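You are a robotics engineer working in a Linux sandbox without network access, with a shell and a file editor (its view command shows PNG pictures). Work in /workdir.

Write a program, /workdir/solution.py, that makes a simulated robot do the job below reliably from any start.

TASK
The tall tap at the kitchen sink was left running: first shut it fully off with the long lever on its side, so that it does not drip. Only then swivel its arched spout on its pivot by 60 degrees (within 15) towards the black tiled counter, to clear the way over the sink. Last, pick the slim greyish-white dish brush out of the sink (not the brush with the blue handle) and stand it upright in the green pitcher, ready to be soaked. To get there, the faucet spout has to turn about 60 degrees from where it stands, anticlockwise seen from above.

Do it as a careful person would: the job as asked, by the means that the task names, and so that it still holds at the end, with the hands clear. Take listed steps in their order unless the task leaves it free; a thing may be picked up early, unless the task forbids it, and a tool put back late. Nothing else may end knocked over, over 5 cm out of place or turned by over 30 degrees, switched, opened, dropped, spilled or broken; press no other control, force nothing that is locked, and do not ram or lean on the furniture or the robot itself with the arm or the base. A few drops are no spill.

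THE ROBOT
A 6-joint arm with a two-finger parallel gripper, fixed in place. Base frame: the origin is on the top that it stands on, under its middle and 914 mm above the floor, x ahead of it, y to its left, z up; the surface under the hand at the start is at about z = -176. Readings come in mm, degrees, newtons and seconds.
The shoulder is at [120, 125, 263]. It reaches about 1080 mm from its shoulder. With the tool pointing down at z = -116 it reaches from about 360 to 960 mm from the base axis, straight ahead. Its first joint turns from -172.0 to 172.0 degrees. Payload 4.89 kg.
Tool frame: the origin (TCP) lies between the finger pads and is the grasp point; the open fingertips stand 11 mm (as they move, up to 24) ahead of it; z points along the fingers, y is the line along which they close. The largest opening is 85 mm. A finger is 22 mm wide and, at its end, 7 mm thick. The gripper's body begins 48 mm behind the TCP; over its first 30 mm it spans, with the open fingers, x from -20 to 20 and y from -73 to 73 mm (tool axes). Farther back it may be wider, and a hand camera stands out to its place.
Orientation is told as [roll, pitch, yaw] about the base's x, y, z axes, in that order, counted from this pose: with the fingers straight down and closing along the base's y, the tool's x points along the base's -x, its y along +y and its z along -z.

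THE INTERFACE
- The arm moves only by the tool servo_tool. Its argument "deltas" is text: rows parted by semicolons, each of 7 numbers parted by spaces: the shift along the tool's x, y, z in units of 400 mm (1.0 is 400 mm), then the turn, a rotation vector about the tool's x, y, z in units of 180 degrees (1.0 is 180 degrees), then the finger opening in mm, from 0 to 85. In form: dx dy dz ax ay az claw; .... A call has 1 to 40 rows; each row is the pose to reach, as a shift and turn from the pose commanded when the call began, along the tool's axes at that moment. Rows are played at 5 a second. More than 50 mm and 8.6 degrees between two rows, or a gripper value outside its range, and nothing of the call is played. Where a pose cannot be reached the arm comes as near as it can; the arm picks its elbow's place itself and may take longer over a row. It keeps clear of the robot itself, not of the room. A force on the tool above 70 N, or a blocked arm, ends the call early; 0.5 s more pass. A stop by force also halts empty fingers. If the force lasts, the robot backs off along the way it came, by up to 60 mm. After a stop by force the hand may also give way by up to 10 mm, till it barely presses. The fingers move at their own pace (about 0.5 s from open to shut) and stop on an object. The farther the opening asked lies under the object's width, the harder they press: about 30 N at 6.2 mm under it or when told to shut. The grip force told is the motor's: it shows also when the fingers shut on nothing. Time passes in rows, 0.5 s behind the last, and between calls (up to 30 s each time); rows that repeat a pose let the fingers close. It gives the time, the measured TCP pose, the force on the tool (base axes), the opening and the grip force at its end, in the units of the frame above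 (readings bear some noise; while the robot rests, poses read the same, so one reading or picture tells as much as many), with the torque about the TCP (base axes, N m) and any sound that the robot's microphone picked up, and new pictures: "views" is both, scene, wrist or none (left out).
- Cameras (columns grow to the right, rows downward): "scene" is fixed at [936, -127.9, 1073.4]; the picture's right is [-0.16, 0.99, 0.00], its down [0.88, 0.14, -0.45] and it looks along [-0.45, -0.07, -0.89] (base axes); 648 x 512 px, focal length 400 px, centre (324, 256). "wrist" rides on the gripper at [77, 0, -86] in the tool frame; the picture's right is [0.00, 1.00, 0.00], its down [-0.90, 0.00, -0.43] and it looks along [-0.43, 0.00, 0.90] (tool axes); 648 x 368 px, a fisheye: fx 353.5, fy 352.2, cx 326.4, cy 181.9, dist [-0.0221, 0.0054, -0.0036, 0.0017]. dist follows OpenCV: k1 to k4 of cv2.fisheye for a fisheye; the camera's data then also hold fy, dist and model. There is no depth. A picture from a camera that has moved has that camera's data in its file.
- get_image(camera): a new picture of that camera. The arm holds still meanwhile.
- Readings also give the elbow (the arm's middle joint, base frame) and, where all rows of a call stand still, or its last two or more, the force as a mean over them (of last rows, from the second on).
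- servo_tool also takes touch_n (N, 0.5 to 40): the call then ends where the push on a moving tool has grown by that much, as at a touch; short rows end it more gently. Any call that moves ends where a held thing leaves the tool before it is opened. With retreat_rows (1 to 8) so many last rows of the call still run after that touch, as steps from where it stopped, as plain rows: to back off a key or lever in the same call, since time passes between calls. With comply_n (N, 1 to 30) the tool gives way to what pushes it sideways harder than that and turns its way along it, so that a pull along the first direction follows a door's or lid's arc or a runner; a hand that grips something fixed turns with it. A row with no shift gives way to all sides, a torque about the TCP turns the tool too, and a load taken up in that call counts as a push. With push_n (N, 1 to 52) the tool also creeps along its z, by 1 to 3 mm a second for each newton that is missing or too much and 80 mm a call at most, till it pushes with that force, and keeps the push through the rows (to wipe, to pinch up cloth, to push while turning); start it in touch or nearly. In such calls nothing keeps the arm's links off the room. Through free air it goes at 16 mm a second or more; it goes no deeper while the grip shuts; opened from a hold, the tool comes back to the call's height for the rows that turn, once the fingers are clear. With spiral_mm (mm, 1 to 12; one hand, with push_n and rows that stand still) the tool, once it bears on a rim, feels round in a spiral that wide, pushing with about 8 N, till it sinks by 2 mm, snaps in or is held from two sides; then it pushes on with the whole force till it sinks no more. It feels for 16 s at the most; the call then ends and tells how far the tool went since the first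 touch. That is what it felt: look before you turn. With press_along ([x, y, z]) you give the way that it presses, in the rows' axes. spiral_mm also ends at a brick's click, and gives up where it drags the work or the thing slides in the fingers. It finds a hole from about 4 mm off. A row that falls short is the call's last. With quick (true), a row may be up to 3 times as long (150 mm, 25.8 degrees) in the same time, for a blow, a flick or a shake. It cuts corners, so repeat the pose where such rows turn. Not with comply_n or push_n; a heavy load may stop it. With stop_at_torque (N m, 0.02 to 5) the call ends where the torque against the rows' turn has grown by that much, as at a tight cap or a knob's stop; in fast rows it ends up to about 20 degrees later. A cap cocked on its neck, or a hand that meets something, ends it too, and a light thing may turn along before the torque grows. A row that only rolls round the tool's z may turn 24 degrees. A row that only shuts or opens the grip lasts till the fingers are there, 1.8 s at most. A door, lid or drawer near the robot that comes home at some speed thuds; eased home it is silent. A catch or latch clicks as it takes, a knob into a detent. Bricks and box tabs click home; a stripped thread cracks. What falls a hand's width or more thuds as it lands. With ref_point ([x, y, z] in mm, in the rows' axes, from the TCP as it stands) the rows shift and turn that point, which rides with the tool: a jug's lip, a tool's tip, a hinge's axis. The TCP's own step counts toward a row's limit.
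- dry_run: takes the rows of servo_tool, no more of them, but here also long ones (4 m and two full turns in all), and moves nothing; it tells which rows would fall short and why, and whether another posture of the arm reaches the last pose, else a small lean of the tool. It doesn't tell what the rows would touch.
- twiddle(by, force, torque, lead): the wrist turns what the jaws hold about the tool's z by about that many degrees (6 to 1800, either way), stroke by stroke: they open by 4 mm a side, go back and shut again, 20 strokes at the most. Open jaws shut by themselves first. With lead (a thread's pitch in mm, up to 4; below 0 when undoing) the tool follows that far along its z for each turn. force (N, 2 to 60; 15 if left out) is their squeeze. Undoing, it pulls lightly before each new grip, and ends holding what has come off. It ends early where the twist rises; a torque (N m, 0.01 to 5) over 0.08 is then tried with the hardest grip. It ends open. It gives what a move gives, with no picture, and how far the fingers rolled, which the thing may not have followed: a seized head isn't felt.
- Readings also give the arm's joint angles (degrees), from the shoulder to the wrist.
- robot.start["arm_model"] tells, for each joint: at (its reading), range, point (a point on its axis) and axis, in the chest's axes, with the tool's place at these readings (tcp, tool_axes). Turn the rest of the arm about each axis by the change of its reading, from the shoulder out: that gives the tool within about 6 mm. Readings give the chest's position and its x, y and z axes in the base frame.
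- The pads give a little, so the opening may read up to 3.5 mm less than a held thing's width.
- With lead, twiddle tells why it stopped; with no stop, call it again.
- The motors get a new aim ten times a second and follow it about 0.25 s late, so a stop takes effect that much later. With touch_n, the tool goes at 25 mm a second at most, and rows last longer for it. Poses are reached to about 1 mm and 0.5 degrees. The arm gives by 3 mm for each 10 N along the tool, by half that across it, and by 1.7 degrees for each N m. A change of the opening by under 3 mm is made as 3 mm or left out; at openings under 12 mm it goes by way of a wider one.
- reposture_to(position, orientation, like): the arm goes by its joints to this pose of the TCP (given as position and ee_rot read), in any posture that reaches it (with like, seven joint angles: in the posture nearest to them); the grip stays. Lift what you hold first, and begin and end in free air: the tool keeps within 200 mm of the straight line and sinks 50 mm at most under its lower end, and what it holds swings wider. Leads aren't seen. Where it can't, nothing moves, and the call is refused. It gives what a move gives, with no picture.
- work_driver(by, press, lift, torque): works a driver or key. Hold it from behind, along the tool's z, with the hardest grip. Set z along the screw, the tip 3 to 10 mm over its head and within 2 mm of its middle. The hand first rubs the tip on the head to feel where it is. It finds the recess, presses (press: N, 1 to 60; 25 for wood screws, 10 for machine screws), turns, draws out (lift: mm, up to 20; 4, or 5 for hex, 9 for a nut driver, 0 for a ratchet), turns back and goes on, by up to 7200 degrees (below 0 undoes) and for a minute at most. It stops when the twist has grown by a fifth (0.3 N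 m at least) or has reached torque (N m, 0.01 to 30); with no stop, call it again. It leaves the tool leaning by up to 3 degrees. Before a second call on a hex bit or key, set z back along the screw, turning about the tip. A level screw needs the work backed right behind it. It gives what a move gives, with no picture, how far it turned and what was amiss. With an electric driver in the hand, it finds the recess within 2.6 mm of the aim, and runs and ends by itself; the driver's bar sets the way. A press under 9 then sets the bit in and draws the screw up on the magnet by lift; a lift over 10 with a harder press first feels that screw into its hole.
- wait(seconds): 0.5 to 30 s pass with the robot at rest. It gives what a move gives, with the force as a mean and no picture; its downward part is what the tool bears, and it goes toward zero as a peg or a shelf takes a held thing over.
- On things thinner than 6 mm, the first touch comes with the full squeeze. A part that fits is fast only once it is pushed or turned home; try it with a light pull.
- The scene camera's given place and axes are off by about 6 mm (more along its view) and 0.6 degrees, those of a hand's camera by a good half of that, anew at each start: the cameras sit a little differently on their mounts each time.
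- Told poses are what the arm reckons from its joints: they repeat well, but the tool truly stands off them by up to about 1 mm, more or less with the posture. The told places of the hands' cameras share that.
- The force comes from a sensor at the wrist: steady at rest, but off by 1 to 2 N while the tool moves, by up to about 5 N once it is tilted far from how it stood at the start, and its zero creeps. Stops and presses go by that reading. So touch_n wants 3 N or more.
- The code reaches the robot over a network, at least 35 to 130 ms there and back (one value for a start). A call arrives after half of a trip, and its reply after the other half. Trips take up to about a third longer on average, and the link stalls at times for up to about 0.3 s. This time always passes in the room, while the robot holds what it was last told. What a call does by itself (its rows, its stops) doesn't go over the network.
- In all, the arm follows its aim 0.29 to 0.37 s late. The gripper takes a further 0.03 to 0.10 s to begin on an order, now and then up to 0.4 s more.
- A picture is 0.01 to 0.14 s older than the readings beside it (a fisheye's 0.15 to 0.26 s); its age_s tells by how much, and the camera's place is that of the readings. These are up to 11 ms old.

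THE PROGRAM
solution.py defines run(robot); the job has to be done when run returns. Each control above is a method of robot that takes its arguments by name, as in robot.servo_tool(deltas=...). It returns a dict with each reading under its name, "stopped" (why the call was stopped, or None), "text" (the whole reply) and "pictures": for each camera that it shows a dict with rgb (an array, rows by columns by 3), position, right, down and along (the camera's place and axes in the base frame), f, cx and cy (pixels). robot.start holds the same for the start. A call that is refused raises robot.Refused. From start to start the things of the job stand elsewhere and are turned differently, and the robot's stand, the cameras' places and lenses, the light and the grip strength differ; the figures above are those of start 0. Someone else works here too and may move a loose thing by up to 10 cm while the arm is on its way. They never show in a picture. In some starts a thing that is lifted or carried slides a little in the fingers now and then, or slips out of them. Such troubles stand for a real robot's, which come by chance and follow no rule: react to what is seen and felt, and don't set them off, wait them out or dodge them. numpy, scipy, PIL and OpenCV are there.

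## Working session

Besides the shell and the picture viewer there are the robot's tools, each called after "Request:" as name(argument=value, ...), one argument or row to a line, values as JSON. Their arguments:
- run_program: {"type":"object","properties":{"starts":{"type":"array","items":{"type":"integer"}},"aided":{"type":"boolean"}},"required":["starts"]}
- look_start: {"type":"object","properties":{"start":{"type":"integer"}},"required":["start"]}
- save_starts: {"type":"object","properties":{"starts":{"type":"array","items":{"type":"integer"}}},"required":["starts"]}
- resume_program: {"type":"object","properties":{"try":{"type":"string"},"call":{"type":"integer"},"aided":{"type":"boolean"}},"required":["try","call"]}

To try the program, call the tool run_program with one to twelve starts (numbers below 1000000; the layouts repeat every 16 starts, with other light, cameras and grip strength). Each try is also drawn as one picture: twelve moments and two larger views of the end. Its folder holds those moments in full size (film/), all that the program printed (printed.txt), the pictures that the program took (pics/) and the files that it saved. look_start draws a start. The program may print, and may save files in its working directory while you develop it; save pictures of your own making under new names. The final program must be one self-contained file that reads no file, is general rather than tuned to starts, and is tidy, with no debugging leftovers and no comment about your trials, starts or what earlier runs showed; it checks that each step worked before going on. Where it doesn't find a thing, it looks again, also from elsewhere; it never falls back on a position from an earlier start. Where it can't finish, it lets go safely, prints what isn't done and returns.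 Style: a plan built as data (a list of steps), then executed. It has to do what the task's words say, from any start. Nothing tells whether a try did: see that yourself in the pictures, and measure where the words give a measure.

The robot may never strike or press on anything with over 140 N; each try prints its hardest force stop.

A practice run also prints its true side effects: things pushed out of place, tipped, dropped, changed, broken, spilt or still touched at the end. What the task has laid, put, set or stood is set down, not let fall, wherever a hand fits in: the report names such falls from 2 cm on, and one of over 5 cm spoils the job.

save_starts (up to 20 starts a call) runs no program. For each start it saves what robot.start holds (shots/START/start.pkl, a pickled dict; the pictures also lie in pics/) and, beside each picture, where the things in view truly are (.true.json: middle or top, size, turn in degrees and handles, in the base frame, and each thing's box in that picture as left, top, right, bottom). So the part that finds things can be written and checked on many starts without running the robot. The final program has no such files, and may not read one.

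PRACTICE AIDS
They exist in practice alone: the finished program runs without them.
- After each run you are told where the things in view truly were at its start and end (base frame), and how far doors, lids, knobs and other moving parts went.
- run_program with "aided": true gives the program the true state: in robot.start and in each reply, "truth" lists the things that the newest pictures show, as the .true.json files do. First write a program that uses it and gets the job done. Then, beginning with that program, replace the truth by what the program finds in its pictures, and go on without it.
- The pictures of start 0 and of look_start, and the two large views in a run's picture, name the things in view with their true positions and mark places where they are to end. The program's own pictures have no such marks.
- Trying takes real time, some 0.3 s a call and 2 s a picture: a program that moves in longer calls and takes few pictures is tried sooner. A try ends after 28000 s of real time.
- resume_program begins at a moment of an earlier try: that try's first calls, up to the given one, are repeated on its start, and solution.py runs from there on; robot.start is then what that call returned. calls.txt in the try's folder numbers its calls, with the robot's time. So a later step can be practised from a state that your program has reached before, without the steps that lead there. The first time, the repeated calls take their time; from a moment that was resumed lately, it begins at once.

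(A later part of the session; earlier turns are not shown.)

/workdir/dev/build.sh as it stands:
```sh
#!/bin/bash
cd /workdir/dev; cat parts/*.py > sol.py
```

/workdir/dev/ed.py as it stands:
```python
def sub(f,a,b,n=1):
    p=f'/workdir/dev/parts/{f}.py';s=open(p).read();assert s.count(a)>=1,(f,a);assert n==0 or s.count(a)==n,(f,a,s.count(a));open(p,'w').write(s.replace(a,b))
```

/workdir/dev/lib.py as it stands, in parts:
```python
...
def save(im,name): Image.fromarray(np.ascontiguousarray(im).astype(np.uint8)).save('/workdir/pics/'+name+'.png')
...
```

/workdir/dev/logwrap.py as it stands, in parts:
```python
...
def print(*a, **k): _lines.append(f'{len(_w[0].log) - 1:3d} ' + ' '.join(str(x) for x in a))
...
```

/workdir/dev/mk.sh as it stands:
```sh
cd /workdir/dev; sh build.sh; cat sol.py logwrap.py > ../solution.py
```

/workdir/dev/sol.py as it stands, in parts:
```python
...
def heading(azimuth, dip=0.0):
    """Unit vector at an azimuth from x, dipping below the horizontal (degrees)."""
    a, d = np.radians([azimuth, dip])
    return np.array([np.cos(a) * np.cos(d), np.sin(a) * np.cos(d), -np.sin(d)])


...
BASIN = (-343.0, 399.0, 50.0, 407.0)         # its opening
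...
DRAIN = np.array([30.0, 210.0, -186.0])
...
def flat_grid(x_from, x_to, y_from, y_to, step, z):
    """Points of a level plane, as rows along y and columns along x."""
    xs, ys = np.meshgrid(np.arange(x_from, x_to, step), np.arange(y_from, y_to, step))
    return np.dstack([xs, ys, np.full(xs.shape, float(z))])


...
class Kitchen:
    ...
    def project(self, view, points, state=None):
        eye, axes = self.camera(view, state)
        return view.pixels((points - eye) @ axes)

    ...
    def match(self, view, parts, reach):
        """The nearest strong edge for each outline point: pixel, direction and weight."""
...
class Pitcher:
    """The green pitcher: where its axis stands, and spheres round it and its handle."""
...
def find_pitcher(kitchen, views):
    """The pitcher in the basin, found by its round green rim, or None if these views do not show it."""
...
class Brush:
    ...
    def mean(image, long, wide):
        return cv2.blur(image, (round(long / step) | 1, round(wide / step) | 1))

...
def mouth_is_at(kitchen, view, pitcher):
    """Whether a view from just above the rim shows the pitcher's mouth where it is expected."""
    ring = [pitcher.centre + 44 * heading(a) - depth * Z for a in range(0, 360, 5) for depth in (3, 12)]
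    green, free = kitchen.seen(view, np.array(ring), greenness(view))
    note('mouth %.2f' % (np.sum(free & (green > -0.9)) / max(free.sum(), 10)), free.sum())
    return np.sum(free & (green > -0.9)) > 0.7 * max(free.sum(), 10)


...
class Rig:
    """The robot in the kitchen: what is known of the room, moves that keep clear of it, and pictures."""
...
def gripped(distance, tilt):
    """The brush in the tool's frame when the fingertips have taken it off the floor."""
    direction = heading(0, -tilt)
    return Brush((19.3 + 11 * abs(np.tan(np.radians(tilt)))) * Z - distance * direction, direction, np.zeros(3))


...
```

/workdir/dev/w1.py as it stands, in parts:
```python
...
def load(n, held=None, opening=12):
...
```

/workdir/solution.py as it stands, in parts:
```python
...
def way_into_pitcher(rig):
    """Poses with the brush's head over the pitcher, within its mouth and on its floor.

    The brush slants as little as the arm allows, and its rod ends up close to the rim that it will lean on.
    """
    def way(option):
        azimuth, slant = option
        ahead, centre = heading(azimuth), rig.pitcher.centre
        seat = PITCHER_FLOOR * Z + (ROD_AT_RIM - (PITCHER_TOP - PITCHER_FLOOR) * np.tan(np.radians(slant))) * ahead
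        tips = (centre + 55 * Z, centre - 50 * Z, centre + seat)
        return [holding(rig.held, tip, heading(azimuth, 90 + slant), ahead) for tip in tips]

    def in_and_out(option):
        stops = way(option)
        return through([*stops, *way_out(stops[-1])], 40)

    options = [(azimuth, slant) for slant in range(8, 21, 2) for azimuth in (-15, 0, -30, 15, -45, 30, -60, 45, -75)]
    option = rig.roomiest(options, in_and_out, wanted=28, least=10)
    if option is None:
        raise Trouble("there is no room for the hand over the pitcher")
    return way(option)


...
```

Request:
run_program(
  starts=[6412,6416,6418,6419,6420,6422],
)

```text
start 6412: the program ran to its end; ended at 140 s after 85 calls; force stops 0; side effects: none; picture: runs/031_start6412/film.png
truly, at the start (base frame, mm): faucet lever middle [517.0, -396.0, 82.0], turned to 45.0 degrees (shut 0.0, open 45.0); faucet spout middle [610.0, -276.0, 315.0], turned to 0.0 degrees (shut 0.0, open 60.0); dish brush middle [692.0, -190.0, -166.0], turned -90.0 degrees; stoneware pitcher middle [884.0, -69.0, -85.0], turned 152.0 degrees
truly, at the end (base frame, mm): faucet lever middle [517.0, -390.0, 84.0], turned to 0.0 degrees (shut 0.0, open 45.0); faucet spout middle [513.0, -330.0, 315.0], turned to 57.9 degrees (shut 0.0, open 60.0); dish brush middle [911.0, -83.0, -35.0], turned 0.0 degrees; stoneware pitcher middle [884.0, -69.0, -85.0], turned 152.0 degrees; soap dispenser pump middle [885.0, -400.0, 168.0], slid to -0.0 (shut 0.0, open 13.0); soap dispenser middle [875.0, -400.0, 78.0], turned 180.0 degrees; soap tray middle [830.0, -400.0, 14.0], turned -90.0 degrees
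truly, parts that move: faucet lever turns from 0 (shut) to 45 (open) degrees: 45 at the start, -0 to 45 on the way, 0 at the end; faucet spout turns from 0 (shut) to 60 (open) degrees: 0 at the start, 0 to 57.9 on the way, 57.9 at the end; drinking water lever turns from 0 (shut) to 60 (open) degrees: 0 at the start, 0 to 0 on the way, 0 at the end; soap dispenser pump slides from 0 (shut) to 13 (open) mm: -0 at the start, -0 to -0 on the way, -0 at the end; sink window right sash turns from 0 (shut) to 40 (open) degrees: 0 at the start, 0 to 0 on the way, 0 at the end; left tip-out tray turns from 0 (shut) to 40 (open) degrees: -0 at the start, -0 to -0 on the way, -0 at the end; right tip-out tray turns from 0 (shut) to 40 (open) degrees: -0 at the start, -0 to -0 on the way, -0 at the end

start 6416: the program ran to its end; ended at 138 s after 84 calls; force stops 0; side effects: none; picture: runs/031_start6416/film.png
truly, at the start (base frame, mm): faucet lever middle [517.0, -396.0, 82.0], turned to 45.0 degrees (shut 0.0, open 45.0); faucet spout middle [610.0, -276.0, 315.0], turned to 0.0 degrees (shut 0.0, open 60.0); dish brush middle [692.0, -190.0, -166.0], turned -90.0 degrees; stoneware pitcher middle [848.0, -89.0, -85.0], turned -159.0 degrees; jade plant middle [301.0, -495.0, 492.0], turned -90.0 degrees; mint plant middle [681.0, -500.0, 412.0], turned -90.0 degrees; sink window right sash middle [292.0, -618.0, 718.0], turned to 0.0 degrees (shut 0.0, open 40.0); sink window right crank middle [110.0, -555.0, 355.0], turned to 0.0 degrees (shut 0.0, open 720.0)
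truly, at the end (base frame, mm): faucet lever middle [517.0, -390.0, 84.0], turned to 0.0 degrees (shut 0.0, open 45.0); faucet spout middle [513.0, -330.0, 315.0], turned to 58.3 degrees (shut 0.0, open 60.0); dish brush middle [873.0, -82.0, -35.0], turned -15.0 degrees; stoneware pitcher middle [848.0, -89.0, -85.0], turned -159.0 degrees; soap dispenser pump middle [885.0, -400.0, 168.0], slid to -0.0 (shut 0.0, open 13.0); soap dispenser middle [875.0, -400.0, 78.0], turned 180.0 degrees; soap tray middle [830.0, -400.0, 14.0], turned -90.0 degrees
truly, parts that move: faucet lever turns from 0 (shut) to 45 (open) degrees: 45 at the start, -0 to 45 on the way, 0 at the end; faucet spout turns from 0 (shut) to 60 (open) degrees: 0 at the start, 0 to 58.3 on the way, 58.3 at the end; sink window right sash turns from 0 (shut) to 40 (open) degrees: 0 at the start, 0 to 0 on the way, 0 at the end; sink window right crank turns from 0 (shut) to 720 (open) degrees: 0 at the start, 0 to 0 on the way, 0 at the end; drinking water lever turns from 0 (shut) to 60 (open) degrees: 0 at the start, 0 to 0 on the way, 0 at the end; soap dispenser pump slides from 0 (shut) to 13 (open) mm: -0 at the start, -0 to -0 on the way, -0 at the end; right tip-out tray turns from 0 (shut) to 40 (open) degrees: -0 at the start, -0 to -0 on the way, -0 at the end

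start 6418: the program ran to its end; ended at 149 s after 85 calls; force stops 0; side effects: none; picture: runs/031_start6418/film.png
truly, at the start (base frame, mm): faucet lever middle [517.0, -396.0, 82.0], turned to 45.0 degrees (shut 0.0, open 45.0); faucet spout middle [610.0, -276.0, 315.0], turned to 0.0 degrees (shut 0.0, open 60.0); dish brush middle [692.0, -190.0, -166.0], turned -90.0 degrees; stoneware pitcher middle [823.0, -160.0, -85.0], turned -72.0 degrees; jade plant middle [301.0, -495.0, 492.0], turned -90.0 degrees; mint plant middle [681.0, -500.0, 412.0], turned -90.0 degrees; sink window right sash middle [292.0, -618.0, 718.0], turned to 0.0 degrees (shut 0.0, open 40.0)
truly, at the end (base frame, mm): faucet lever middle [517.0, -390.0, 84.0], turned to 0.0 degrees (shut 0.0, open 45.0); faucet spout middle [514.0, -329.0, 315.0], turned to 57.8 degrees (shut 0.0, open 60.0); dish brush middle [844.0, -155.0, -36.0], turned -30.0 degrees; stoneware pitcher middle [823.0, -160.0, -85.0], turned -72.0 degrees; soap dispenser pump middle [885.0, -400.0, 168.0], slid to -0.0 (shut 0.0, open 13.0); soap dispenser middle [875.0, -400.0, 78.0], turned 180.0 degrees; soap tray middle [830.0, -400.0, 14.0], turned -90.0 degrees; mint plant middle [681.0, -500.0, 412.0], turned -90.0 degrees
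truly, parts that move: faucet lever turns from 0 (shut) to 45 (open) degrees: 45 at the start, -0 to 45 on the way, 0 at the end; faucet spout turns from 0 (shut) to 60 (open) degrees: 0 at the start, -0.1 to 57.8 on the way, 57.8 at the end; sink window right sash turns from 0 (shut) to 40 (open) degrees: 0 at the start, 0 to 0 on the way, 0 at the end; drinking water lever turns from 0 (shut) to 60 (open) degrees: 0 at the start, 0 to 0 on the way, 0 at the end; soap dispenser pump slides from 0 (shut) to 13 (open) mm: -0 at the start, -0 to -0 on the way, -0 at the end

start 6419: the program ran to its end; ended at 158 s after 104 calls; force stops 0; side effects: none; picture: runs/031_start6419/film.png
truly, at the start (base frame, mm): faucet lever middle [517.0, -396.0, 82.0], turned to 45.0 degrees (shut 0.0, open 45.0); faucet spout middle [610.0, -276.0, 315.0], turned to 0.0 degrees (shut 0.0, open 60.0); dish brush middle [692.0, -190.0, -166.0], turned -90.0 degrees; stoneware pitcher middle [849.0, -150.0, -85.0], turned 51.0 degrees; jade plant middle [301.0, -495.0, 492.0], turned -90.0 degrees; sink window right sash middle [292.0, -618.0, 718.0], turned to 0.0 degrees (shut 0.0, open 40.0); sink window right crank middle [110.0, -555.0, 355.0], turned to 0.0 degrees (shut 0.0, open 720.0)
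truly, at the end (base frame, mm): faucet lever middle [517.0, -390.0, 84.0], turned to 0.0 degrees (shut 0.0, open 45.0); faucet spout middle [514.0, -329.0, 315.0], turned to 57.7 degrees (shut 0.0, open 60.0); dish brush middle [860.0, -183.0, -37.0], turned -30.0 degrees; stoneware pitcher middle [849.0, -150.0, -85.0], turned 51.0 degrees; soap tray middle [830.0, -400.0, 14.0], turned -90.0 degrees; soap dispenser pump middle [885.0, -400.0, 168.0], slid to -0.0 (shut 0.0, open 13.0); soap dispenser middle [875.0, -400.0, 78.0], turned 180.0 degrees; mint plant middle [681.0, -500.0, 412.0], turned -90.0 degrees
truly, parts that move: faucet lever turns from 0 (shut) to 45 (open) degrees: 45 at the start, -0 to 45 on the way, 0 at the end; faucet spout turns from 0 (shut) to 60 (open) degrees: 0 at the start, 0 to 57.7 on the way, 57.7 at the end; sink window right sash turns from 0 (shut) to 40 (open) degrees: 0 at the start, 0 to 0 on the way, 0 at the end; sink window right crank turns from 0 (shut) to 720 (open) degrees: 0 at the start, 0 to 0 on the way, 0 at the end; drinking water lever turns from 0 (shut) to 60 (open) degrees: 0 at the start, 0 to 0 on the way, 0 at the end; soap dispenser pump slides from 0 (shut) to 13 (open) mm: -0 at the start, -0 to -0 on the way, -0 at the end; sink window left crank turns from 0 (shut) to 720 (open) degrees: 0 at the start, 0 to 0 on the way, 0 at the end

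start 6420: the program ran to its end; ended at 143 s after 87 calls; force stops 0; side effects: none; picture: runs/031_start6420/film.png
truly, at the start (base frame, mm): faucet lever middle [517.0, -396.0, 82.0], turned to 45.0 degrees (shut 0.0, open 45.0); faucet spout middle [610.0, -276.0, 315.0], turned to 0.0 degrees (shut 0.0, open 60.0); dish brush middle [692.0, -190.0, -166.0], turned -90.0 degrees; stoneware pitcher middle [935.0, -148.0, -85.0], turned -58.0 degrees; jade plant middle [301.0, -495.0, 492.0], turned -90.0 degrees; sink window right sash middle [292.0, -618.0, 718.0], turned to 0.0 degrees (shut 0.0, open 40.0); sink window right crank middle [110.0, -555.0, 355.0], turned to 0.0 degrees (shut 0.0, open 720.0); mint plant middle [681.0, -500.0, 412.0], turned -90.0 degrees
truly, at the end (base frame, mm): faucet lever middle [517.0, -390.0, 84.0], turned to 0.0 degrees (shut 0.0, open 45.0); faucet spout middle [513.0, -330.0, 315.0], turned to 58.0 degrees (shut 0.0, open 60.0); dish brush middle [923.0, -129.0, -35.0], turned -15.0 degrees; stoneware pitcher middle [935.0, -148.0, -85.0], turned -58.0 degrees; soap dispenser pump middle [885.0, -400.0, 168.0], slid to -0.0 (shut 0.0, open 13.0); soap dispenser middle [875.0, -400.0, 78.0], turned 180.0 degrees; soap tray middle [830.0, -400.0, 14.0], turned -90.0 degrees; pothos cutting middle [941.0, -475.0, 426.0], turned -90.0 degrees; sink stopper middle [1005.0, -400.0, 19.0], turned -90.0 degrees; mint plant middle [681.0, -500.0, 412.0], turned -90.0 degrees
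truly, parts that move: faucet lever turns from 0 (shut) to 45 (open) degrees: 45 at the start, -0 to 45 on the way, 0 at the end; faucet spout turns from 0 (shut) to 60 (open) degrees: 0 at the start, 0 to 58 on the way, 58 at the end; sink window right sash turns from 0 (shut) to 40 (open) degrees: 0 at the start, 0 to 0 on the way, 0 at the end; sink window right crank turns from 0 (shut) to 720 (open) degrees: 0 at the start, 0 to 0 on the way, 0 at the end; drinking water lever turns from 0 (shut) to 60 (open) degrees: 0 at the start, 0 to 0 on the way, 0 at the end; soap dispenser pump slides from 0 (shut) to 13 (open) mm: -0 at the start, -0 to -0 on the way, -0 at the end; left tip-out tray turns from 0 (shut) to 40 (open) degrees: -0 at the start, -0 to -0 on the way, -0 at the end; sink window left crank turns from 0 (shut) to 720 (open) degrees: 0 at the start, 0 to 0 on the way, 0 at the end

start 6422: the program ran to its end; ended at 146 s after 84 calls; force stops 0; side effects: none; picture: runs/031_start6422/film.png
truly, at the start (base frame, mm): faucet lever middle [85.0, -575.0, 82.0], turned to 45.0 degrees (shut 0.0, open 45.0); faucet spout middle [236.0, -556.0, 315.0], turned to 0.0 degrees (shut 0.0, open 60.0); dish brush middle [355.0, -553.0, -166.0], turned -135.0 degrees; stoneware pitcher middle [472.0, -716.0, -85.0], turned -10.0 degrees
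truly, at the end (base frame, mm): faucet lever middle [90.0, -570.0, 84.0], turned to 0.0 degrees (shut 0.0, open 45.0); faucet spout middle [129.0, -526.0, 315.0], turned to 58.4 degrees (shut 0.0, open 60.0); dish brush middle [454.0, -717.0, -35.0], turned -75.0 degrees; stoneware pitcher middle [472.0, -716.0, -85.0], turned -10.0 degrees; soap dispenser pump middle [343.0, -838.0, 168.0], slid to -0.0 (shut 0.0, open 13.0); soap dispenser middle [336.0, -831.0, 78.0], turned 135.0 degrees; soap tray middle [304.0, -799.0, 14.0], turned -135.0 degrees; mint plant middle [128.0, -765.0, 412.0], turned -135.0 degrees; pothos cutting middle [330.0, -931.0, 426.0], turned -135.0 degrees; sink stopper middle [428.0, -923.0, 19.0], turned -135.0 degrees; bottle brush middle [540.0, -1036.0, 123.0], turned -94.0 degrees
truly, parts that move: faucet lever turns from 0 (shut) to 45 (open) degrees: 45 at the start, -0 to 45 on the way, 0 at the end; faucet spout turns from 0 (shut) to 60 (open) degrees: 0 at the start, 0 to 58.4 on the way, 58.4 at the end; drinking water lever turns from 0 (shut) to 60 (open) degrees: 0 at the start, 0 to 0 on the way, 0 at the end; soap dispenser pump slides from 0 (shut) to 13 (open) mm: -0 at the start, -0 to -0 on the way, -0 at the end; sink window right crank turns from 0 (shut) to 720 (open) degrees: 0 at the start, 0 to 0 on the way, 0 at the end; sink window left crank turns from 0 (shut) to 720 (open) degrees: 0 at the start, 0 to 0 on the way, 0 at the end
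```

```bash
cd /workdir && for d in runs/031_*; do echo "== $d"; grep -E "held|seated|mouth|stands|roomiest [0-9]+ \(-?[0-9]+, [0-9]+\)$|!!|: the|: there" $d/notes.txt | tail -7 | cut -c1-120 | tr '\n' '|'; echo; done; sh dev/sm.sh 031; python - <<'E'
from PIL import Image; import glob
ds=sorted(glob.glob('runs/031_start*'))
W,H=486,276
M=Image.new('RGB',(W*3,H*4))
for i,d in enumerate(ds):
    ps=sorted(glob.glob(d+'/pics/*_wrist.png'))
    for k in (0,1):
        M.paste(Image.open(ps[-1-k]).convert('RGB').resize((W,H)),(W*(i%3),H*(i//3+2*k)))
M.save('pics/end031.png')
E
```

```text
== runs/031_start6412
 63 held 0.99 [16.] [0.] [0.]| 67 roomiest 35 (0, 8)| 71 held 0.99 [14.] [0.] [0.]| 71 roomiest 33 (0, 8)| 76 seated [ 1.2 -3.   2.4]| 78 mouth 1.00 86| 85 stands 0.137|
== runs/031_start6416
 62 held 0.99 [16.] [-0.2] [0.]| 66 roomiest 35 (-15, 10)| 70 held 0.99 [15.] [-0.2] [0.]| 70 roomiest 31 (-15, 10)| 75 seated [-4.2 -0.2  1.3]| 77 mouth 0.92 90| 84 stands 0.175|
== runs/031_start6418
 62 held 1.00 [20.] [0.] [-0.5]| 67 roomiest 42 (-30, 8)| 71 held 1.00 [16.] [-0.2] [0.]| 71 roomiest 31 (-30, 8)| 76 seated [ 1.6 -0.7  1.7]| 78 mouth 0.98 84| 85 stands 0.087|
== runs/031_start6419
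 64 held 1.00 [16.] [0.] [0.]| 68 roomiest 41 (-30, 8)| 72 held 1.00 [17.] [0.2] [0.]| 72 roomiest 41 (-30, 8)| 77 seated [ 1.7 -1.  -2.7]| 79 mouth 0.73 105|104 stands 0.097|
== runs/031_start6420
 64 held 1.00 [20.] [0.5] [-0.5]| 69 roomiest 42 (-15, 8)| 73 held 1.00 [16.] [0.2] [-0.5]| 73 roomiest 41 (-15, 8)| 78 seated [ 1.7 -0.8  2.3]| 80 mouth 0.90 88| 87 stands 0.176|
== runs/031_start6422
 61 held 1.00 [17.] [0.] [-0.5]| 66 roomiest 29 (-30, 8)| 70 held 1.00 [14.] [-0.2] [0.]| 70 roomiest 30 (-30, 8)| 75 seated [0.6 0.2 1.7]| 77 mouth 0.86 99| 84 stands 0.143|
== 031_start6412 47 swerve (array([ 0., 0., -0.]), 0)
== 031_start6416 46 swerve (array([ 0., 0., -0.]), 0)
== 031_start6418 46 swerve (array([ 0., 0., -0.]), 0)|85 stands 0.087
== 031_start6419 48 swerve (array([ 0., 0., -0.]), 0)|77 seated [ 1.7 -1. -2.7]|79 mouth 0.73 105|86 pitcher 0.38 [227. 223. 0.]|90 pitcher 0.40 [227. 220. 0.]|96 brush 0.29 [ 232.6 382.3 -171.3] [-99.8 5.2 2.5] lead 0.03|96 pitcher 0.32 [227. 219. 0.]|100 brush 0.30 [ -62.4 256.6 -177.5] [-91.3 40.6 4.7] lead 0.06|100 pitcher 0.40 [227. 219. 0.]|104 brush 0.28 [-248.7 79.5 -171.8] [94.3 33.4 0.1] lead 0.01|104 pitcher 0.49 [227. 222. 0.]
== 031_start6420 48 swerve (array([ 0., 0., -0.]), 0)
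== 031_start6422 45 swerve (array([ 0., 0., -0.]), 0)|84 pitcher 0.52 [264. 158. 0.]
```

View /workdir/pics/end031.png

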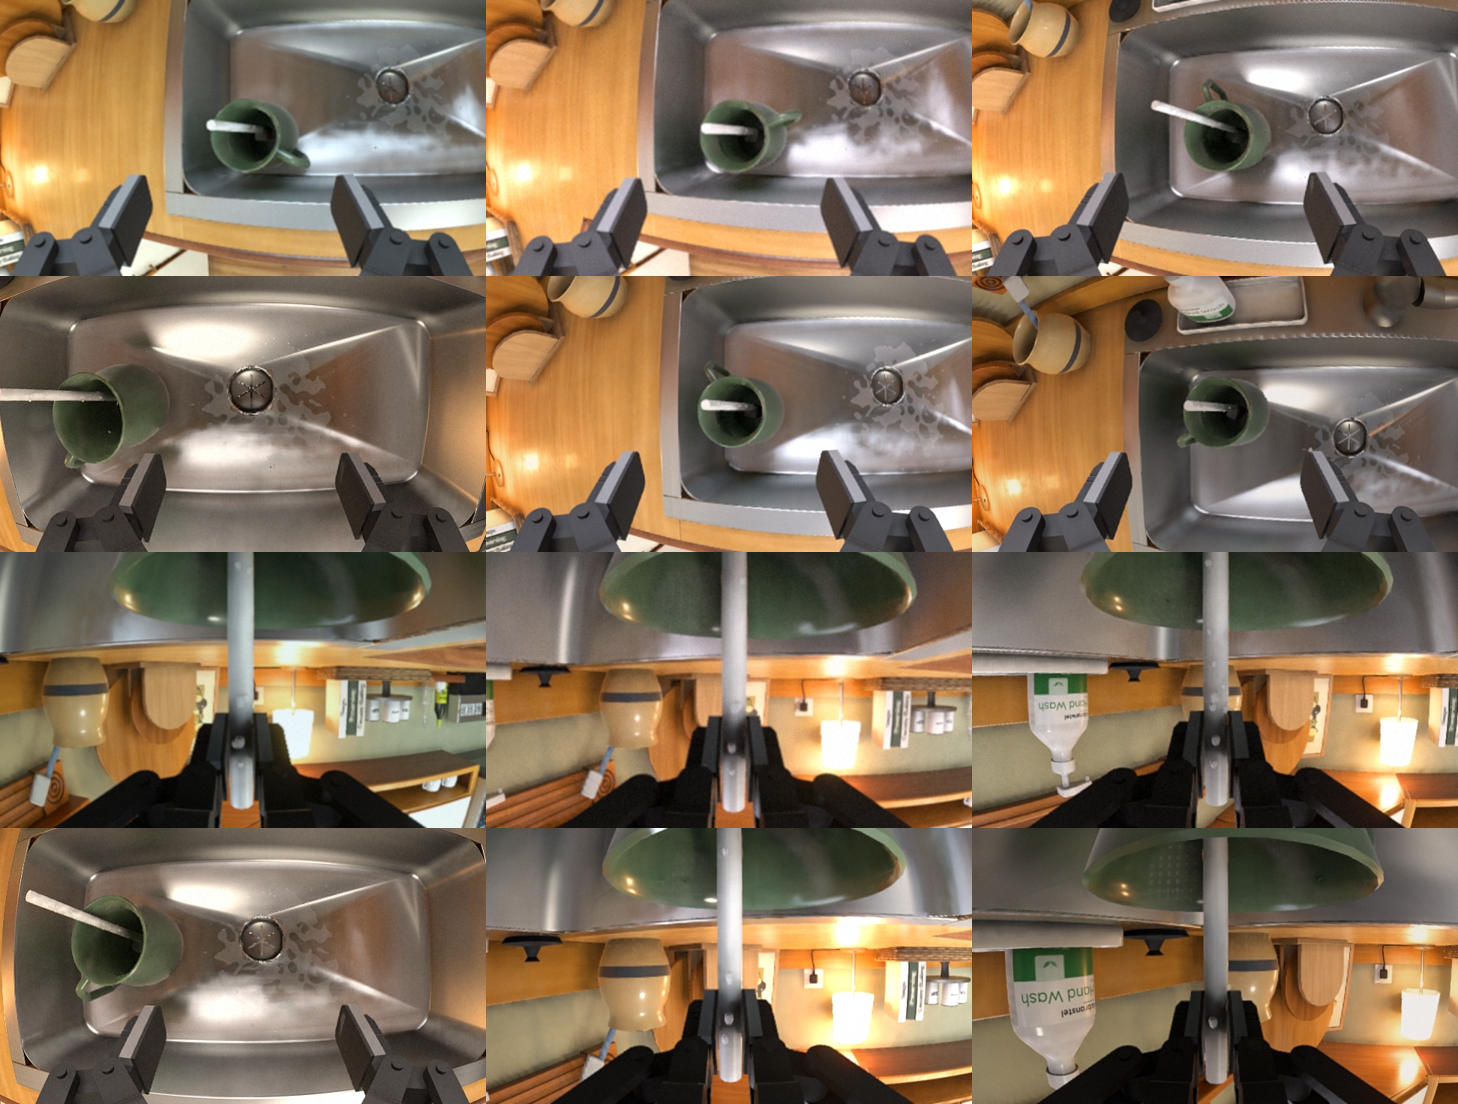

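```bash
cd /workdir && grep -E "pitcher|mouth" runs/031_start6419/notes.txt | cut -c1-80; ls runs/*/log.pkl | wc -l; for d in runs/0[12]*_* runs/03*_*; do [ -f $d/notes.txt ] && echo "$(basename $d) $(grep -E '^ *[0-9]+ pitcher ' $d/notes.txt | awk '{print $3}' | head -6 | tr '\n' ' ') m $(grep -E ' mouth ' $d/notes.txt | awk '{print $3}' | tr '\n' ' ')"; done | sort -k2 -n | awk 'NF>3' | head -24; ls shots | tr '\n' ' '
```

```text
 44 pitcher 0.62 [228. 219.   0.]
 48 pitcher 0.68 [227. 221.   0.]
 48 done: find the brush and the pitcher
 68 pitcher 0.78 [224. 221.   0.]
 79 mouth 0.73 105
 79 done: set the brush down in the pitcher
 86 pitcher 0.38 [227. 223.   0.]
 90 pitcher 0.40 [227. 220.   0.]
 96 pitcher 0.32 [227. 219.   0.]
100 pitcher 0.40 [227. 219.   0.]
104 pitcher 0.49 [227. 222.   0.]
104 done: find the brush and the pitcher
104 done: set the brush down in the pitcher
104 done: leave the brush standing in the pitcher
96
021_start247 0.48 0.65 0.53 0.67 0.92 0.75  m 0.96 
018_start247 0.53 0.56 0.50 0.53 0.65 0.71  m 
020_start247 0.54 0.47 0.52 0.44 0.48  m 
022_start135 0.56 0.69 0.60 0.71 0.54 0.69  m 0.97 
021_start119 0.57 0.70 0.66 0.73 0.94 0.85  m 0.99 
031_start6419 0.62 0.68 0.78 0.38 0.40 0.32  m 0.73 
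023_start311 0.64 0.70 0.65 0.75 0.79 0.72  m 1.00 
029_start5207 0.64 0.77 0.62 0.74 0.82 0.77  m 1.00 
020_start114 0.66 0.67 0.63 0.64 0.64  m 
021_start243 0.67 0.75 0.82 0.68  m 0.99 
031_start6418 0.67 0.76 0.81 0.68  m 0.98 
013_start103 0.68 0.67 0.78 0.77 0.78 0.63  m 1.00 
021_start103 0.69 0.76 0.70 0.76 0.84 0.79  m 0.99 
018_start103 0.70 0.68 0.76 0.71 0.76 0.80  m 
023_start306 0.70 0.77 0.81 0.77  m 1.00 
023_start308 0.71 0.78 0.85 0.70  m 0.92 
018_start112 0.72 0.63 0.77 0.58  m 0.97 
020_start115 0.72 0.73 0.69 0.72 0.72  m 
011_start22 0.73 0.70 0.76 0.54  m 0.98 
018_start111 0.73 0.68 0.78 0.53  m 0.89 
018_start245 0.73 0.75 0.72 0.74 0.74 0.61  m 1.00 
020_start22 0.73 0.70 0.70 0.72 0.70  m 
022_start123 0.73 0.75 0.72 0.74 0.70 0.73  m 0.97 
023_start305 0.73 0.77 0.69 0.71 0.70 0.74  m 0.94 
0 1 10 105 11 12 13 14 15 16 17 18 19 2 20 200 201 202 203 204 205 206 207 208 209 21 210 211 212 213 214 215 216 217 218 219 22 220 221 222 223 224 225 226 227 228 229 23 230 231 232 233 234 235 236 237 238 239 24 240 241 242 243 244 245 246 247 248 249 25 250 251 252 253 254 255 256 257 258 26 27 28 29 3 30 31 37 38 4 5 53 54 6 7 8 9 
```

```bash
cd /workdir/dev && cat > g1.py <<'E'
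import glob, pickle, re, types, sys, numpy as np, cv2
import sol
from sol import *
sol.note=lambda *a:None
out=[]
for d in sorted(glob.glob('/workdir/runs/*_start*')):
    try: log=pickle.load(open(d+'/log.pkl','rb')); L=open(d+'/notes.txt').read().split('\n')
    except Exception: continue
    fits=[l for l in L if re.match(r' *\d+ fit ',l)]
    if not fits: continue
    state=np.array([float(x) for x in re.findall(r'-?[\d.]+', fits[-1].split('[')[1])])
    if len(state)!=18: continue
    st=dict(log[0][2]); first=st['pictures']; st['pictures']={}
    rig=Rig(types.SimpleNamespace(start=st))
    items=[]
    for l in L:
        m=re.match(r' *(\d+) (pitcher|mouth) ([\d.]+) *(\[.*\])?',l)
        if m:
            n=int(m[1]); e=log[n]
            if e[0]!='get_image' or 'wrist' not in e[2]['pictures']: continue
            if m[2]=='pitcher': c=[float(x) for x in re.findall(r'-?[\d.]+',m[4])][:2]
            items.append((m[2],n,c,float(m[3])))
    early=[n for n,e in enumerate(log) if e[0]=='get_image' and 'wrist' in e[2]['pictures']][0]
    out.append((d,state,items,early))
pickle.dump(out,open('g1.pkl','wb')); print(len(out), sum(len(o[2]) for o in out), len({o[0].split('start')[1] for o in out}))
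E
python g1.py
cat > g2.py <<'E'
import glob, pickle, re, types, sys, numpy as np, cv2
import sol
from sol import *
np.set_printoptions(suppress=True, precision=2, linewidth=200)
sol.note=lambda *a:None
def runs(only=None):
    seen=set()
    for d,state,items,early in pickle.load(open('g1.pkl','rb'))[::-1]:
        s=d.split('start')[1]
        if s in seen or not items or only and s not in only: continue
        seen.add(s)
        log=pickle.load(open(d+'/log.pkl','rb'))
        st=dict(log[0][2]); st['pictures']={}
        rig=Rig(types.SimpleNamespace(start=st)); rig.kitchen.state=state.copy()
        def view(n,log=log,rig=rig):
            e=log[n][2]; p=dict(e['pictures']['wrist']); p['rgb']=cv2.imdecode(p['rgb'],1)
            k=n
            while 'position' not in log[k][2]: k-=1
            rig.reading=log[k][2]
            held=gripped(45,15) if rig.reading['opening']<17 else None
            return rig.view('wrist',p,held)
        yield s,rig.kitchen,view,items,early
if __name__=='__main__':
    rows=[]
    for s,K,view,items,early in runs():
        floor=flat_grid(-300,350,90,370,10,-180).reshape(-1,3)
        v=view(early); c,f=K.seen(v,floor,v.rgb); w0=np.median(c[f]/c[f].mean(axis=1,keepdims=True),axis=0)
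        ws=[];ps=[]
        for kind,n,c0,sc in items[:5]:
            if kind!='pitcher': continue
            v=view(n); c,f=K.seen(v,floor,v.rgb); ws.append(np.median(c[f]/c[f].mean(axis=1,keepdims=True),axis=0))
            ring=np.array([np.r_[c0,4]+46*heading(a) for a in range(0,360,8)])
            c,f=K.seen(v,ring,cv2.GaussianBlur(v.rgb,(0,0),1)); ps.append(c[f])
        p=np.vstack(ps); g=lambda p:(p[:,1]-np.maximum(p[:,0],p[:,2]))/(p[:,1]+12)
        rows.append((np.percentile(g(p),20),s,w0,np.mean(ws,0),np.std(ws,0),np.percentile(g(p),[20,50]),np.percentile(g(p/w0),[20,50])))
    for r in sorted(rows,key=lambda r:r[0]): print(*r[1:])
E
python g2.py
```

```text
69 532 58
6419 [1.11 1.   0.86] [1.12 1.   0.86] [0.01 0.   0.01] [0.05 0.07] [0.13 0.15]
247 [1.09 0.97 0.89] [1.1  0.97 0.91] [0.01 0.   0.01] [0.06 0.09] [0.12 0.15]
110 [1.09 0.99 0.9 ] [1.07 0.99 0.91] [0.01 0.   0.01] [0.06 0.1 ] [0.11 0.14]
12 [1.1  0.97 0.92] [1.1  0.97 0.9 ] [0.   0.   0.02] [0.06 0.08] [0.14 0.16]
111 [1.1  0.98 0.91] [1.09 0.98 0.91] [0.01 0.   0.02] [0.07 0.1 ] [0.13 0.16]
106 [1.05 0.98 0.96] [1.04 0.98 0.96] [0.01 0.   0.01] [0.07 0.1 ] [0.11 0.15]
101 [1.11 0.98 0.9 ] [1.11 0.98 0.89] [0.01 0.   0.02] [0.07 0.08] [0.15 0.17]
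119 [1.09 0.98 0.9 ] [1.09 0.97 0.92] [0.01 0.   0.01] [0.07 0.11] [0.13 0.15]
243 [1.09 0.99 0.89] [1.08 0.99 0.9 ] [0.01 0.   0.01] [0.07 0.09] [0.13 0.16]
308 [1.1  1.   0.89] [1.11 0.99 0.88] [0.02 0.   0.02] [0.08 0.1 ] [0.14 0.16]
112 [1.08 0.98 0.92] [1.08 0.98 0.91] [0.   0.   0.03] [0.08 0.1 ] [0.13 0.16]
135 [1.05 0.98 0.93] [1.07 0.98 0.95] [0. 0. 0.] [0.08 0.12] [0.12 0.16]
6418 [1.06 0.98 0.93] [1.05 0.98 0.93] [0.01 0.   0.01] [0.09 0.11] [0.13 0.15]
113 [1.06 0.99 0.92] [1.05 0.99 0.94] [0.01 0.   0.01] [0.09 0.11] [0.13 0.16]
252 [1.09 0.99 0.91] [1.08 0.99 0.9 ] [0.01 0.   0.03] [0.09 0.11] [0.14 0.16]
6422 [1.06 0.98 0.94] [1.05 0.98 0.95] [0.01 0.   0.01] [0.09 0.11] [0.14 0.16]
6416 [1.06 0.98 0.95] [1.05 0.97 0.94] [0.   0.   0.03] [0.09 0.12] [0.13 0.16]
102 [1.05 0.98 0.96] [1.04 0.98 0.96] [0.   0.   0.01] [0.09 0.12] [0.14 0.16]
305 [1.06 1.   0.9 ] [1.07 1.   0.9 ] [0. 0. 0.] [0.1  0.12] [0.13 0.16]
22 [1.06 0.99 0.93] [1.05 0.99 0.94] [0.01 0.   0.01] [0.1  0.12] [0.14 0.17]
301 [1.07 0.98 0.92] [1.07 0.98 0.92] [0.   0.   0.02] [0.1  0.12] [0.14 0.17]
307 [1.03 0.99 0.97] [1.01 0.99 0.97] [0.   0.   0.01] [0.1  0.15] [0.12 0.16]
5207 [1.07 0.99 0.91] [1.07 0.99 0.91] [0.01 0.   0.03] [0.1  0.13] [0.15 0.17]
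120 [1.02 0.99 0.97] [1.02 0.99 0.97] [0. 0. 0.] [0.1  0.13] [0.12 0.15]
303 [1.08 0.99 0.92] [1.08 0.99 0.91] [0.   0.   0.02] [0.1  0.12] [0.15 0.17]
300 [1.07 0.99 0.93] [1.08 0.98 0.92] [0.01 0.   0.02] [0.1  0.12] [0.15 0.17]
114 [1.02 0.99 0.95] [1.03 0.99 0.96] [0. 0. 0.] [0.1  0.14] [0.13 0.16]
104 [1.03 0.99 0.94] [1.03 0.99 0.95] [0.01 0.   0.01] [0.11 0.14] [0.12 0.16]
100 [1.06 0.99 0.94] [1.07 0.98 0.93] [0.02 0.   0.02] [0.11 0.12] [0.15 0.17]
116 [1.07 1.   0.92] [1.08 0.99 0.92] [0. 0. 0.] [0.11 0.13] [0.14 0.18]
122 [1.02 1.   0.96] [1.03 1.   0.95] [0. 0. 0.] [0.11 0.13] [0.13 0.15]
105 [1.09 1.04 0.84] [1.08 1.05 0.84] [0.01 0.   0.02] [0.11 0.15] [0.14 0.17]
103 [1.03 1.01 0.92] [1.04 1.   0.94] [0.01 0.   0.01] [0.11 0.16] [0.13 0.16]
6420 [1.05 0.98 0.96] [1.06 0.98 0.95] [0.01 0.   0.02] [0.11 0.13] [0.14 0.17]
125 [1.05 1.   0.92] [1.05 1.   0.93] [0. 0. 0.] [0.12 0.13] [0.15 0.16]
304 [1.05 0.98 0.95] [1.04 0.98 0.95] [0.   0.   0.03] [0.12 0.13] [0.15 0.17]
109 [1.05 0.99 0.95] [1.04 0.99 0.94] [0.   0.   0.02] [0.12 0.14] [0.15 0.17]
118 [1.03 1.   0.96] [1.03 1.   0.96] [0.01 0.   0.01] [0.12 0.13] [0.14 0.16]
309 [1.04 0.99 0.96] [1.05 0.99 0.95] [0.01 0.   0.01] [0.12 0.14] [0.14 0.17]
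115 [1.04 0.99 0.94] [1.05 0.98 0.94] [0. 0. 0.] [0.12 0.15] [0.15 0.17]
245 [1.05 0.98 0.96] [1.04 0.98 0.96] [0.01 0.   0.02] [0.12 0.14] [0.15 0.17]
230 [1.04 1.   0.95] [1.03 1.   0.95] [0.01 0.   0.01] [0.13 0.14] [0.15 0.17]
311 [1.02 1.   0.94] [1.02 1.   0.95] [0.01 0.   0.02] [0.13 0.17] [0.13 0.16]
310 [1.02 0.99 0.97] [1.01 0.99 0.98] [0.01 0.   0.01] [0.13 0.15] [0.15 0.17]
306 [1.02 0.99 0.96] [1.02 0.99 0.97] [0.   0.01 0.01] [0.13 0.15] [0.14 0.16]
121 [1.02 0.99 0.95] [1.03 0.99 0.96] [0. 0. 0.] [0.13 0.15] [0.14 0.16]
117 [1.04 1.   0.96] [1.04 1.   0.95] [0.01 0.   0.02] [0.13 0.15] [0.15 0.17]
107 [1.05 1.   0.94] [1.06 1.   0.93] [0.03 0.   0.03] [0.13 0.15] [0.15 0.18]
21 [1.03 0.99 0.97] [1.03 0.99 0.96] [0.01 0.   0.02] [0.14 0.16] [0.15 0.18]
37 [1.02 0.99 0.98] [1.03 0.99 0.97] [0.01 0.   0.02] [0.14 0.15] [0.16 0.18]
19 [1.   1.   0.96] [1.   1.   0.98] [0.   0.   0.01] [0.14 0.16] [0.13 0.16]
123 [1.04 1.   0.95] [1.04 1.   0.95] [0. 0. 0.] [0.14 0.16] [0.16 0.18]
126 [1.01 0.99 0.97] [1.01 0.99 0.98] [0. 0. 0.] [0.14 0.16] [0.15 0.17]
302 [1.03 1.   0.95] [1.02 1.   0.96] [0.01 0.   0.  ] [0.14 0.15] [0.15 0.16]
124 [1.04 1.   0.95] [1.05 0.99 0.95] [0.01 0.   0.  ] [0.14 0.16] [0.16 0.18]
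108 [1.02 1.   0.96] [1.01 1.   0.96] [0.01 0.   0.02] [0.14 0.16] [0.14 0.17]
208 [1.   0.99 1.  ] [1.01 0.98 0.99] [0.   0.   0.02] [0.15 0.16] [0.15 0.17]
6412 [1.01 1.01 0.97] [1.   1.01 0.96] [0.   0.   0.02] [0.17 0.19] [0.15 0.18]
```

```bash
cd /workdir/dev && cp sol.py sol_031.py && grep -n "greenness" parts/*.py && python - <<'E'
from ed import sub
sub('35_things', '''def greenness(view):
    """From -1 to 1: how much greener each pixel is than steel or wood."""
    red, green, blue = np.moveaxis(cv2.GaussianBlur(view.rgb, (0, 0), 1.0), 2, 0)
    return np.clip(((green - np.maximum(red, blue)) / (green + 12) - 0.06) / 0.05, -1, 1)
''','''def steel_tint(kitchen, view):
    """The colour cast of a view into the basin, as the steel's red, green and blue over their mean."""
    colours, free = kitchen.seen(view, flat_grid(*BASIN, 10.0, DRAIN[2]), view.rgb + 1)
    return np.median(colours[free] / colours[free].mean(axis=1, keepdims=True), axis=0)


def greenness(kitchen, view):
    """From -1 to 1: how much greener each pixel is than steel or wood."""
    red, green, blue = np.moveaxis(cv2.GaussianBlur(view.rgb / kitchen.tint, (0, 0), 1.0), 2, 0)
    return np.clip(((green - np.maximum(red, blue)) / (green + 12) - 0.08) / 0.05, -1, 1)
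''')
sub('35_things', "greens, ring = [greenness(view) for view in views]", "greens, ring = [greenness(kitchen, view) for view in views]")
sub('35_things', "cv2.dilate(greenness(view), np.ones((5, 5))))[0] < 0.5", "cv2.dilate(greenness(kitchen, view), np.ones((5, 5))))[0] < 0.5")
sub('35_things', "np.array(ring), greenness(view))", "np.array(ring), greenness(kitchen, view))")
sub('30_views', "        self.prior = self.state.copy()\n", "        self.prior = self.state.copy()\n        self.tint = np.ones(3, np.float32)   # the hand camera's colour cast\n")
sub('70_brush', "        views.append(view)\n", "        views.append(view)\n        rig.kitchen.tint = steel_tint(rig.kitchen, view)\n")
E
sh build.sh
cat > g3.py <<'E'
import sys, pickle
from g2 import *
import sol_031 as old
got=[]
sol.note=old.note=lambda *a:got.append(a)
part=int(sys.argv[1]); res=[]
for i,(s,K,view,items,early) in enumerate(runs()):
    if i%2!=part: continue
    K.tint=steel_tint(K,view([n for k,n,*_ in items if k=='pitcher'][1 if len(items)>1 else 0]))
    for kind,n,c,sc in items:
        v=view(n); r=dict(s=s,n=n,kind=kind,c=c)
        for name,m in (('old',old),('new',sol)):
            got.clear()
            if kind=='pitcher':
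                p=m.find_pitcher(K,[v]); a=got[-1]
                r[name]=(float(a[0].split()[1]),np.hypot(*(a[1][:2]-c)),len(p.spheres) if p else 0)
                # the best score with the true pitcher masked out
                free=v.free.copy(); px=K.project(v,np.array([np.r_[c,z]+62*heading(a) for a in range(0,360,20) for z in (4,-60,-160)]))
                cv2.fillConvexPoly(v.free,cv2.convexHull(np.int32(px)),0); m.find_pitcher(K,[v]); v.free=free
                r[name]+=(float(got[-1][0].split()[1]),)
            else:
                f=[]
                for sh in [(0,0)]+[60*heading(a)[:2] for a in range(0,360,60)]:
                    m.mouth_is_at(K,v,Pitcher(np.add(c,sh),[0])); f.append(float(got[-1][0].split()[1]))
                r[name]=(f[0],max(f[1:]))
        res.append(r)
pickle.dump(res,open(f'g3_{part}.pkl','wb'))
E
(timeout 560 python g3.py 0 & timeout 560 python g3.py 1 & wait); python - <<'E'
import pickle, numpy as np
np.set_printoptions(suppress=True, precision=2, linewidth=200)
R=pickle.load(open('g3_0.pkl','rb'))+pickle.load(open('g3_1.pkl','rb'))
for kind in ('pitcher','mouth'):
    for name in ('old','new'):
        A=np.array([r[name] for r in R if r['kind']==kind]); print(kind,name,len(A)); print(np.percentile(A,[0,1,5,50,95,99,100],axis=0).T)
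for r in R:
    if r['kind']=='pitcher' and (r['new'][0]<.55 or r['new'][1]>6): print(r['s'],r['n'],np.array(r['old']),np.array(r['new']))
E
```

```text
parts/35_things.py:13:def greenness(view):
parts/35_things.py:21:    greens, ring = [greenness(view) for view in views], np.array([heading(a) for a in range(0, 360, 8)])
parts/35_things.py:96:    free &= kitchen.seen(view, grid, cv2.dilate(greenness(view), np.ones((5, 5))))[0] < 0.5
parts/35_things.py:213:    green, free = kitchen.seen(view, np.array(ring), greenness(view))
pitcher old 372
[[  0.29   0.34   0.53   0.77   0.87   0.89   0.91]
 [  0.     0.     0.     1.     3.     5.18   6.4 ]
 [  0.     0.    57.   266.   532.   722.   741.  ]
 [  0.     0.     0.     0.13   0.3    0.4    0.43]]
pitcher new 372
[[  0.31   0.38   0.59   0.77   0.87   0.89   0.91]
 [  0.     0.     0.     1.     4.12   7.     7.81]
 [  0.     0.    57.   304.   540.55 722.   741.  ]
 [  0.     0.     0.04   0.15   0.31   0.39   0.44]]
mouth old 53
[[0.73 0.75 0.84 0.98 1.   1.   1.  ]
 [0.51 0.55 0.59 0.75 0.96 0.99 1.  ]]
mouth new 53
[[0.91 0.92 0.94 0.98 1.   1.   1.  ]
 [0.64 0.66 0.68 0.82 0.94 0.96 0.97]]
247 85 [0.33 1.41 0.   0.02] [0.33 1.41 0.   0.1 ]
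103 74 [  0.53   1.41 380.     0.11] [  0.54   0.   361.     0.11]
103 78 [0.34 0.   0.   0.11] [0.34 0.   0.   0.11]
135 46 [  0.66   2.24 304.     0.09] [  0.59   6.08 399.     0.13]
135 110 [  0.53   1.41 304.     0.03] [  0.66   7.21 304.     0.06]
135 114 [  0.65   3.16 304.     0.08] [  0.58   7.   380.     0.12]
135 132 [  0.62   3.61 342.     0.09] [  0.61   7.   380.     0.13]
135 149 [  0.55   6.4  285.     0.03] [  0.63   7.07 304.     0.07]
135 181 [  0.61   3.16 342.     0.08] [  0.59   6.08 380.     0.12]
135 187 [0.31 2.24 0.   0.02] [0.31 2.24 0.   0.08]
135 211 [0.31 1.41 0.   0.05] [0.31 1.41 0.   0.09]
135 223 [  0.66   5.39 133.     0.09] [  0.76   6.32 114.     0.12]
119 44 [  0.57   0.   285.     0.  ] [  0.73   7.81 323.     0.08]
119 85 [0.39 3.61 0.   0.  ] [0.39 3.61 0.   0.1 ]
```

```bash
cd /workdir/dev && cat > g4.py <<'E'
from g2 import *
import sol_031 as old
old.note=sol.note
T={t:([],[]) for t in ('old',-0.9,-0.7,-0.5,-0.3,0.0)}
for s,K,view,items,early in runs():
    K.tint=steel_tint(K,view([n for k,n,*_ in items if k=='pitcher'][1 if len(items)>1 else 0]))
    if s in('135','119','103','247','5207'):
        o=[]
        for kind,n,c,sc in items[:9]:
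            if kind=='pitcher':
                v=view(n); a,b=old.find_pitcher(K,[v]),sol.find_pitcher(K,[v])
                if a and b: o.append('%d:%s>%s'%(n,np.int32(a.centre[:2]-[198,317]),np.int32(b.centre[:2]-[198,317])))
        print(s,*o)
    for kind,n,c,sc in items:
        if kind!='mouth': continue
        v=view(n); G={'old':old.greenness(v),'new':greenness(K,v)}
        for j,sh in enumerate([(0,0)]+[d*heading(a)[:2] for d in(60,90) for a in range(0,360,45)]):
            ring=np.array([np.r_[np.add(c,sh),0]+44*heading(a)-depth*Z for a in range(0,360,5) for depth in (3,12)])
            for t in T:
                g,f=K.seen(v,ring,G['old' if t=='old' else 'new'])
                T[t][j>0].append(np.sum(f&(g>(-0.9 if t=='old' else t)))/max(f.sum(),10))
for t,(a,b) in T.items(): print(t,np.sort(a)[:5],'false accepted at .6,.7,.8:',[round(np.mean(np.array(b)>x),3) for x in(.6,.7,.8)])
E
python g4.py
```

```text
5207 43:[ 2 -2]>[-4 -5] 47:[-1 -2]>[-1 -3] 72:[-2 -5]>[-4 -6] 76:[-2 -4]>[-2 -4] 96:[-1 -1]>[-1 -1] 116:[ 1 -1]>[ 1 -1]
135 42:[-2 -2]>[-4 -4] 46:[-3 -3]>[-8 -2] 61:[-3 -2]>[-1  0] 65:[-3 -4]>[-5 -3] 84:[0 1]>[-3 -1] 88:[-2 -3]>[-2 -3] 110:[3 1]>[-4 -2] 114:[-3 -4]>[-9 -1] 128:[2 1]>[ 0 -3]
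247 44:[0 0]>[-4 -3] 48:[-3 -4]>[-3 -4] 75:[-4 -3]>[-5 -3] 81:[-3 -1]>[-2 -3] 89:[-5  0]>[-3  0] 93:[-1  0]>[-2 -1] 113:[-2  0]>[-1  0]
119 44:[4 2]>[-1 -4] 48:[ 4 -1]>[ 4 -1] 75:[ 3 -4]>[ 1 -2] 81:[ 5 -1]>[ 5 -1] 89:[1 1]>[1 1] 121:[ 1 -3]>[ 4 -4] 125:[ 4 -1]>[ 4 -1] 144:[ 3 -3]>[ 0 -4]
103 42:[-3 -4]>[-3 -3] 46:[-2 -3]>[-2 -3] 70:[-2 -3]>[-4 -4] 74:[-3 -4]>[-2 -3] 82:[-4 -1]>[-4 -1] 86:[-1 -1]>[-1 -1] 106:[-2 -1]>[-2 -1]
old [0.73 0.77 0.83 0.84 0.86] false accepted at .6,.7,.8: [np.float64(0.206), np.float64(0.112), np.float64(0.059)]
-0.9 [0.91 0.93 0.94 0.94 0.94] false accepted at .6,.7,.8: [np.float64(0.242), np.float64(0.133), np.float64(0.073)]
-0.7 [0.9  0.9  0.92 0.93 0.94] false accepted at .6,.7,.8: [np.float64(0.213), np.float64(0.12), np.float64(0.055)]
-0.5 [0.88 0.88 0.9  0.9  0.9 ] false accepted at .6,.7,.8: [np.float64(0.199), np.float64(0.108), np.float64(0.041)]
-0.3 [0.81 0.86 0.86 0.86 0.87] false accepted at .6,.7,.8: [np.float64(0.179), np.float64(0.083), np.float64(0.028)]
0.0 [0.72 0.77 0.78 0.82 0.83] false accepted at .6,.7,.8: [np.float64(0.137), np.float64(0.057), np.float64(0.015)]
```

```bash
cd /workdir/dev && python - <<'E'
from ed import sub
sub('35_things', "    return np.sum(free & (green > -0.9)) > 0.7 * max(free.sum(), 10)", "    return np.sum(free & (green > -0.5)) > 0.75 * max(free.sum(), 10)")
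sub('35_things', "(np.sum(free & (green > -0.9)) / max", "(np.sum(free & (green > -0.5)) / max")
E
sh mk.sh; sed -i 's/for slant in range(8, 21, 2)/for slant in (20,)/' ../solution.py; grep -n "for slant in" ../solution.py
```

```text
1325:    options = [(azimuth, slant) for slant in (20,) for azimuth in (-15, 0, -30, 15, -45, 30, -60, 45, -75)]
```

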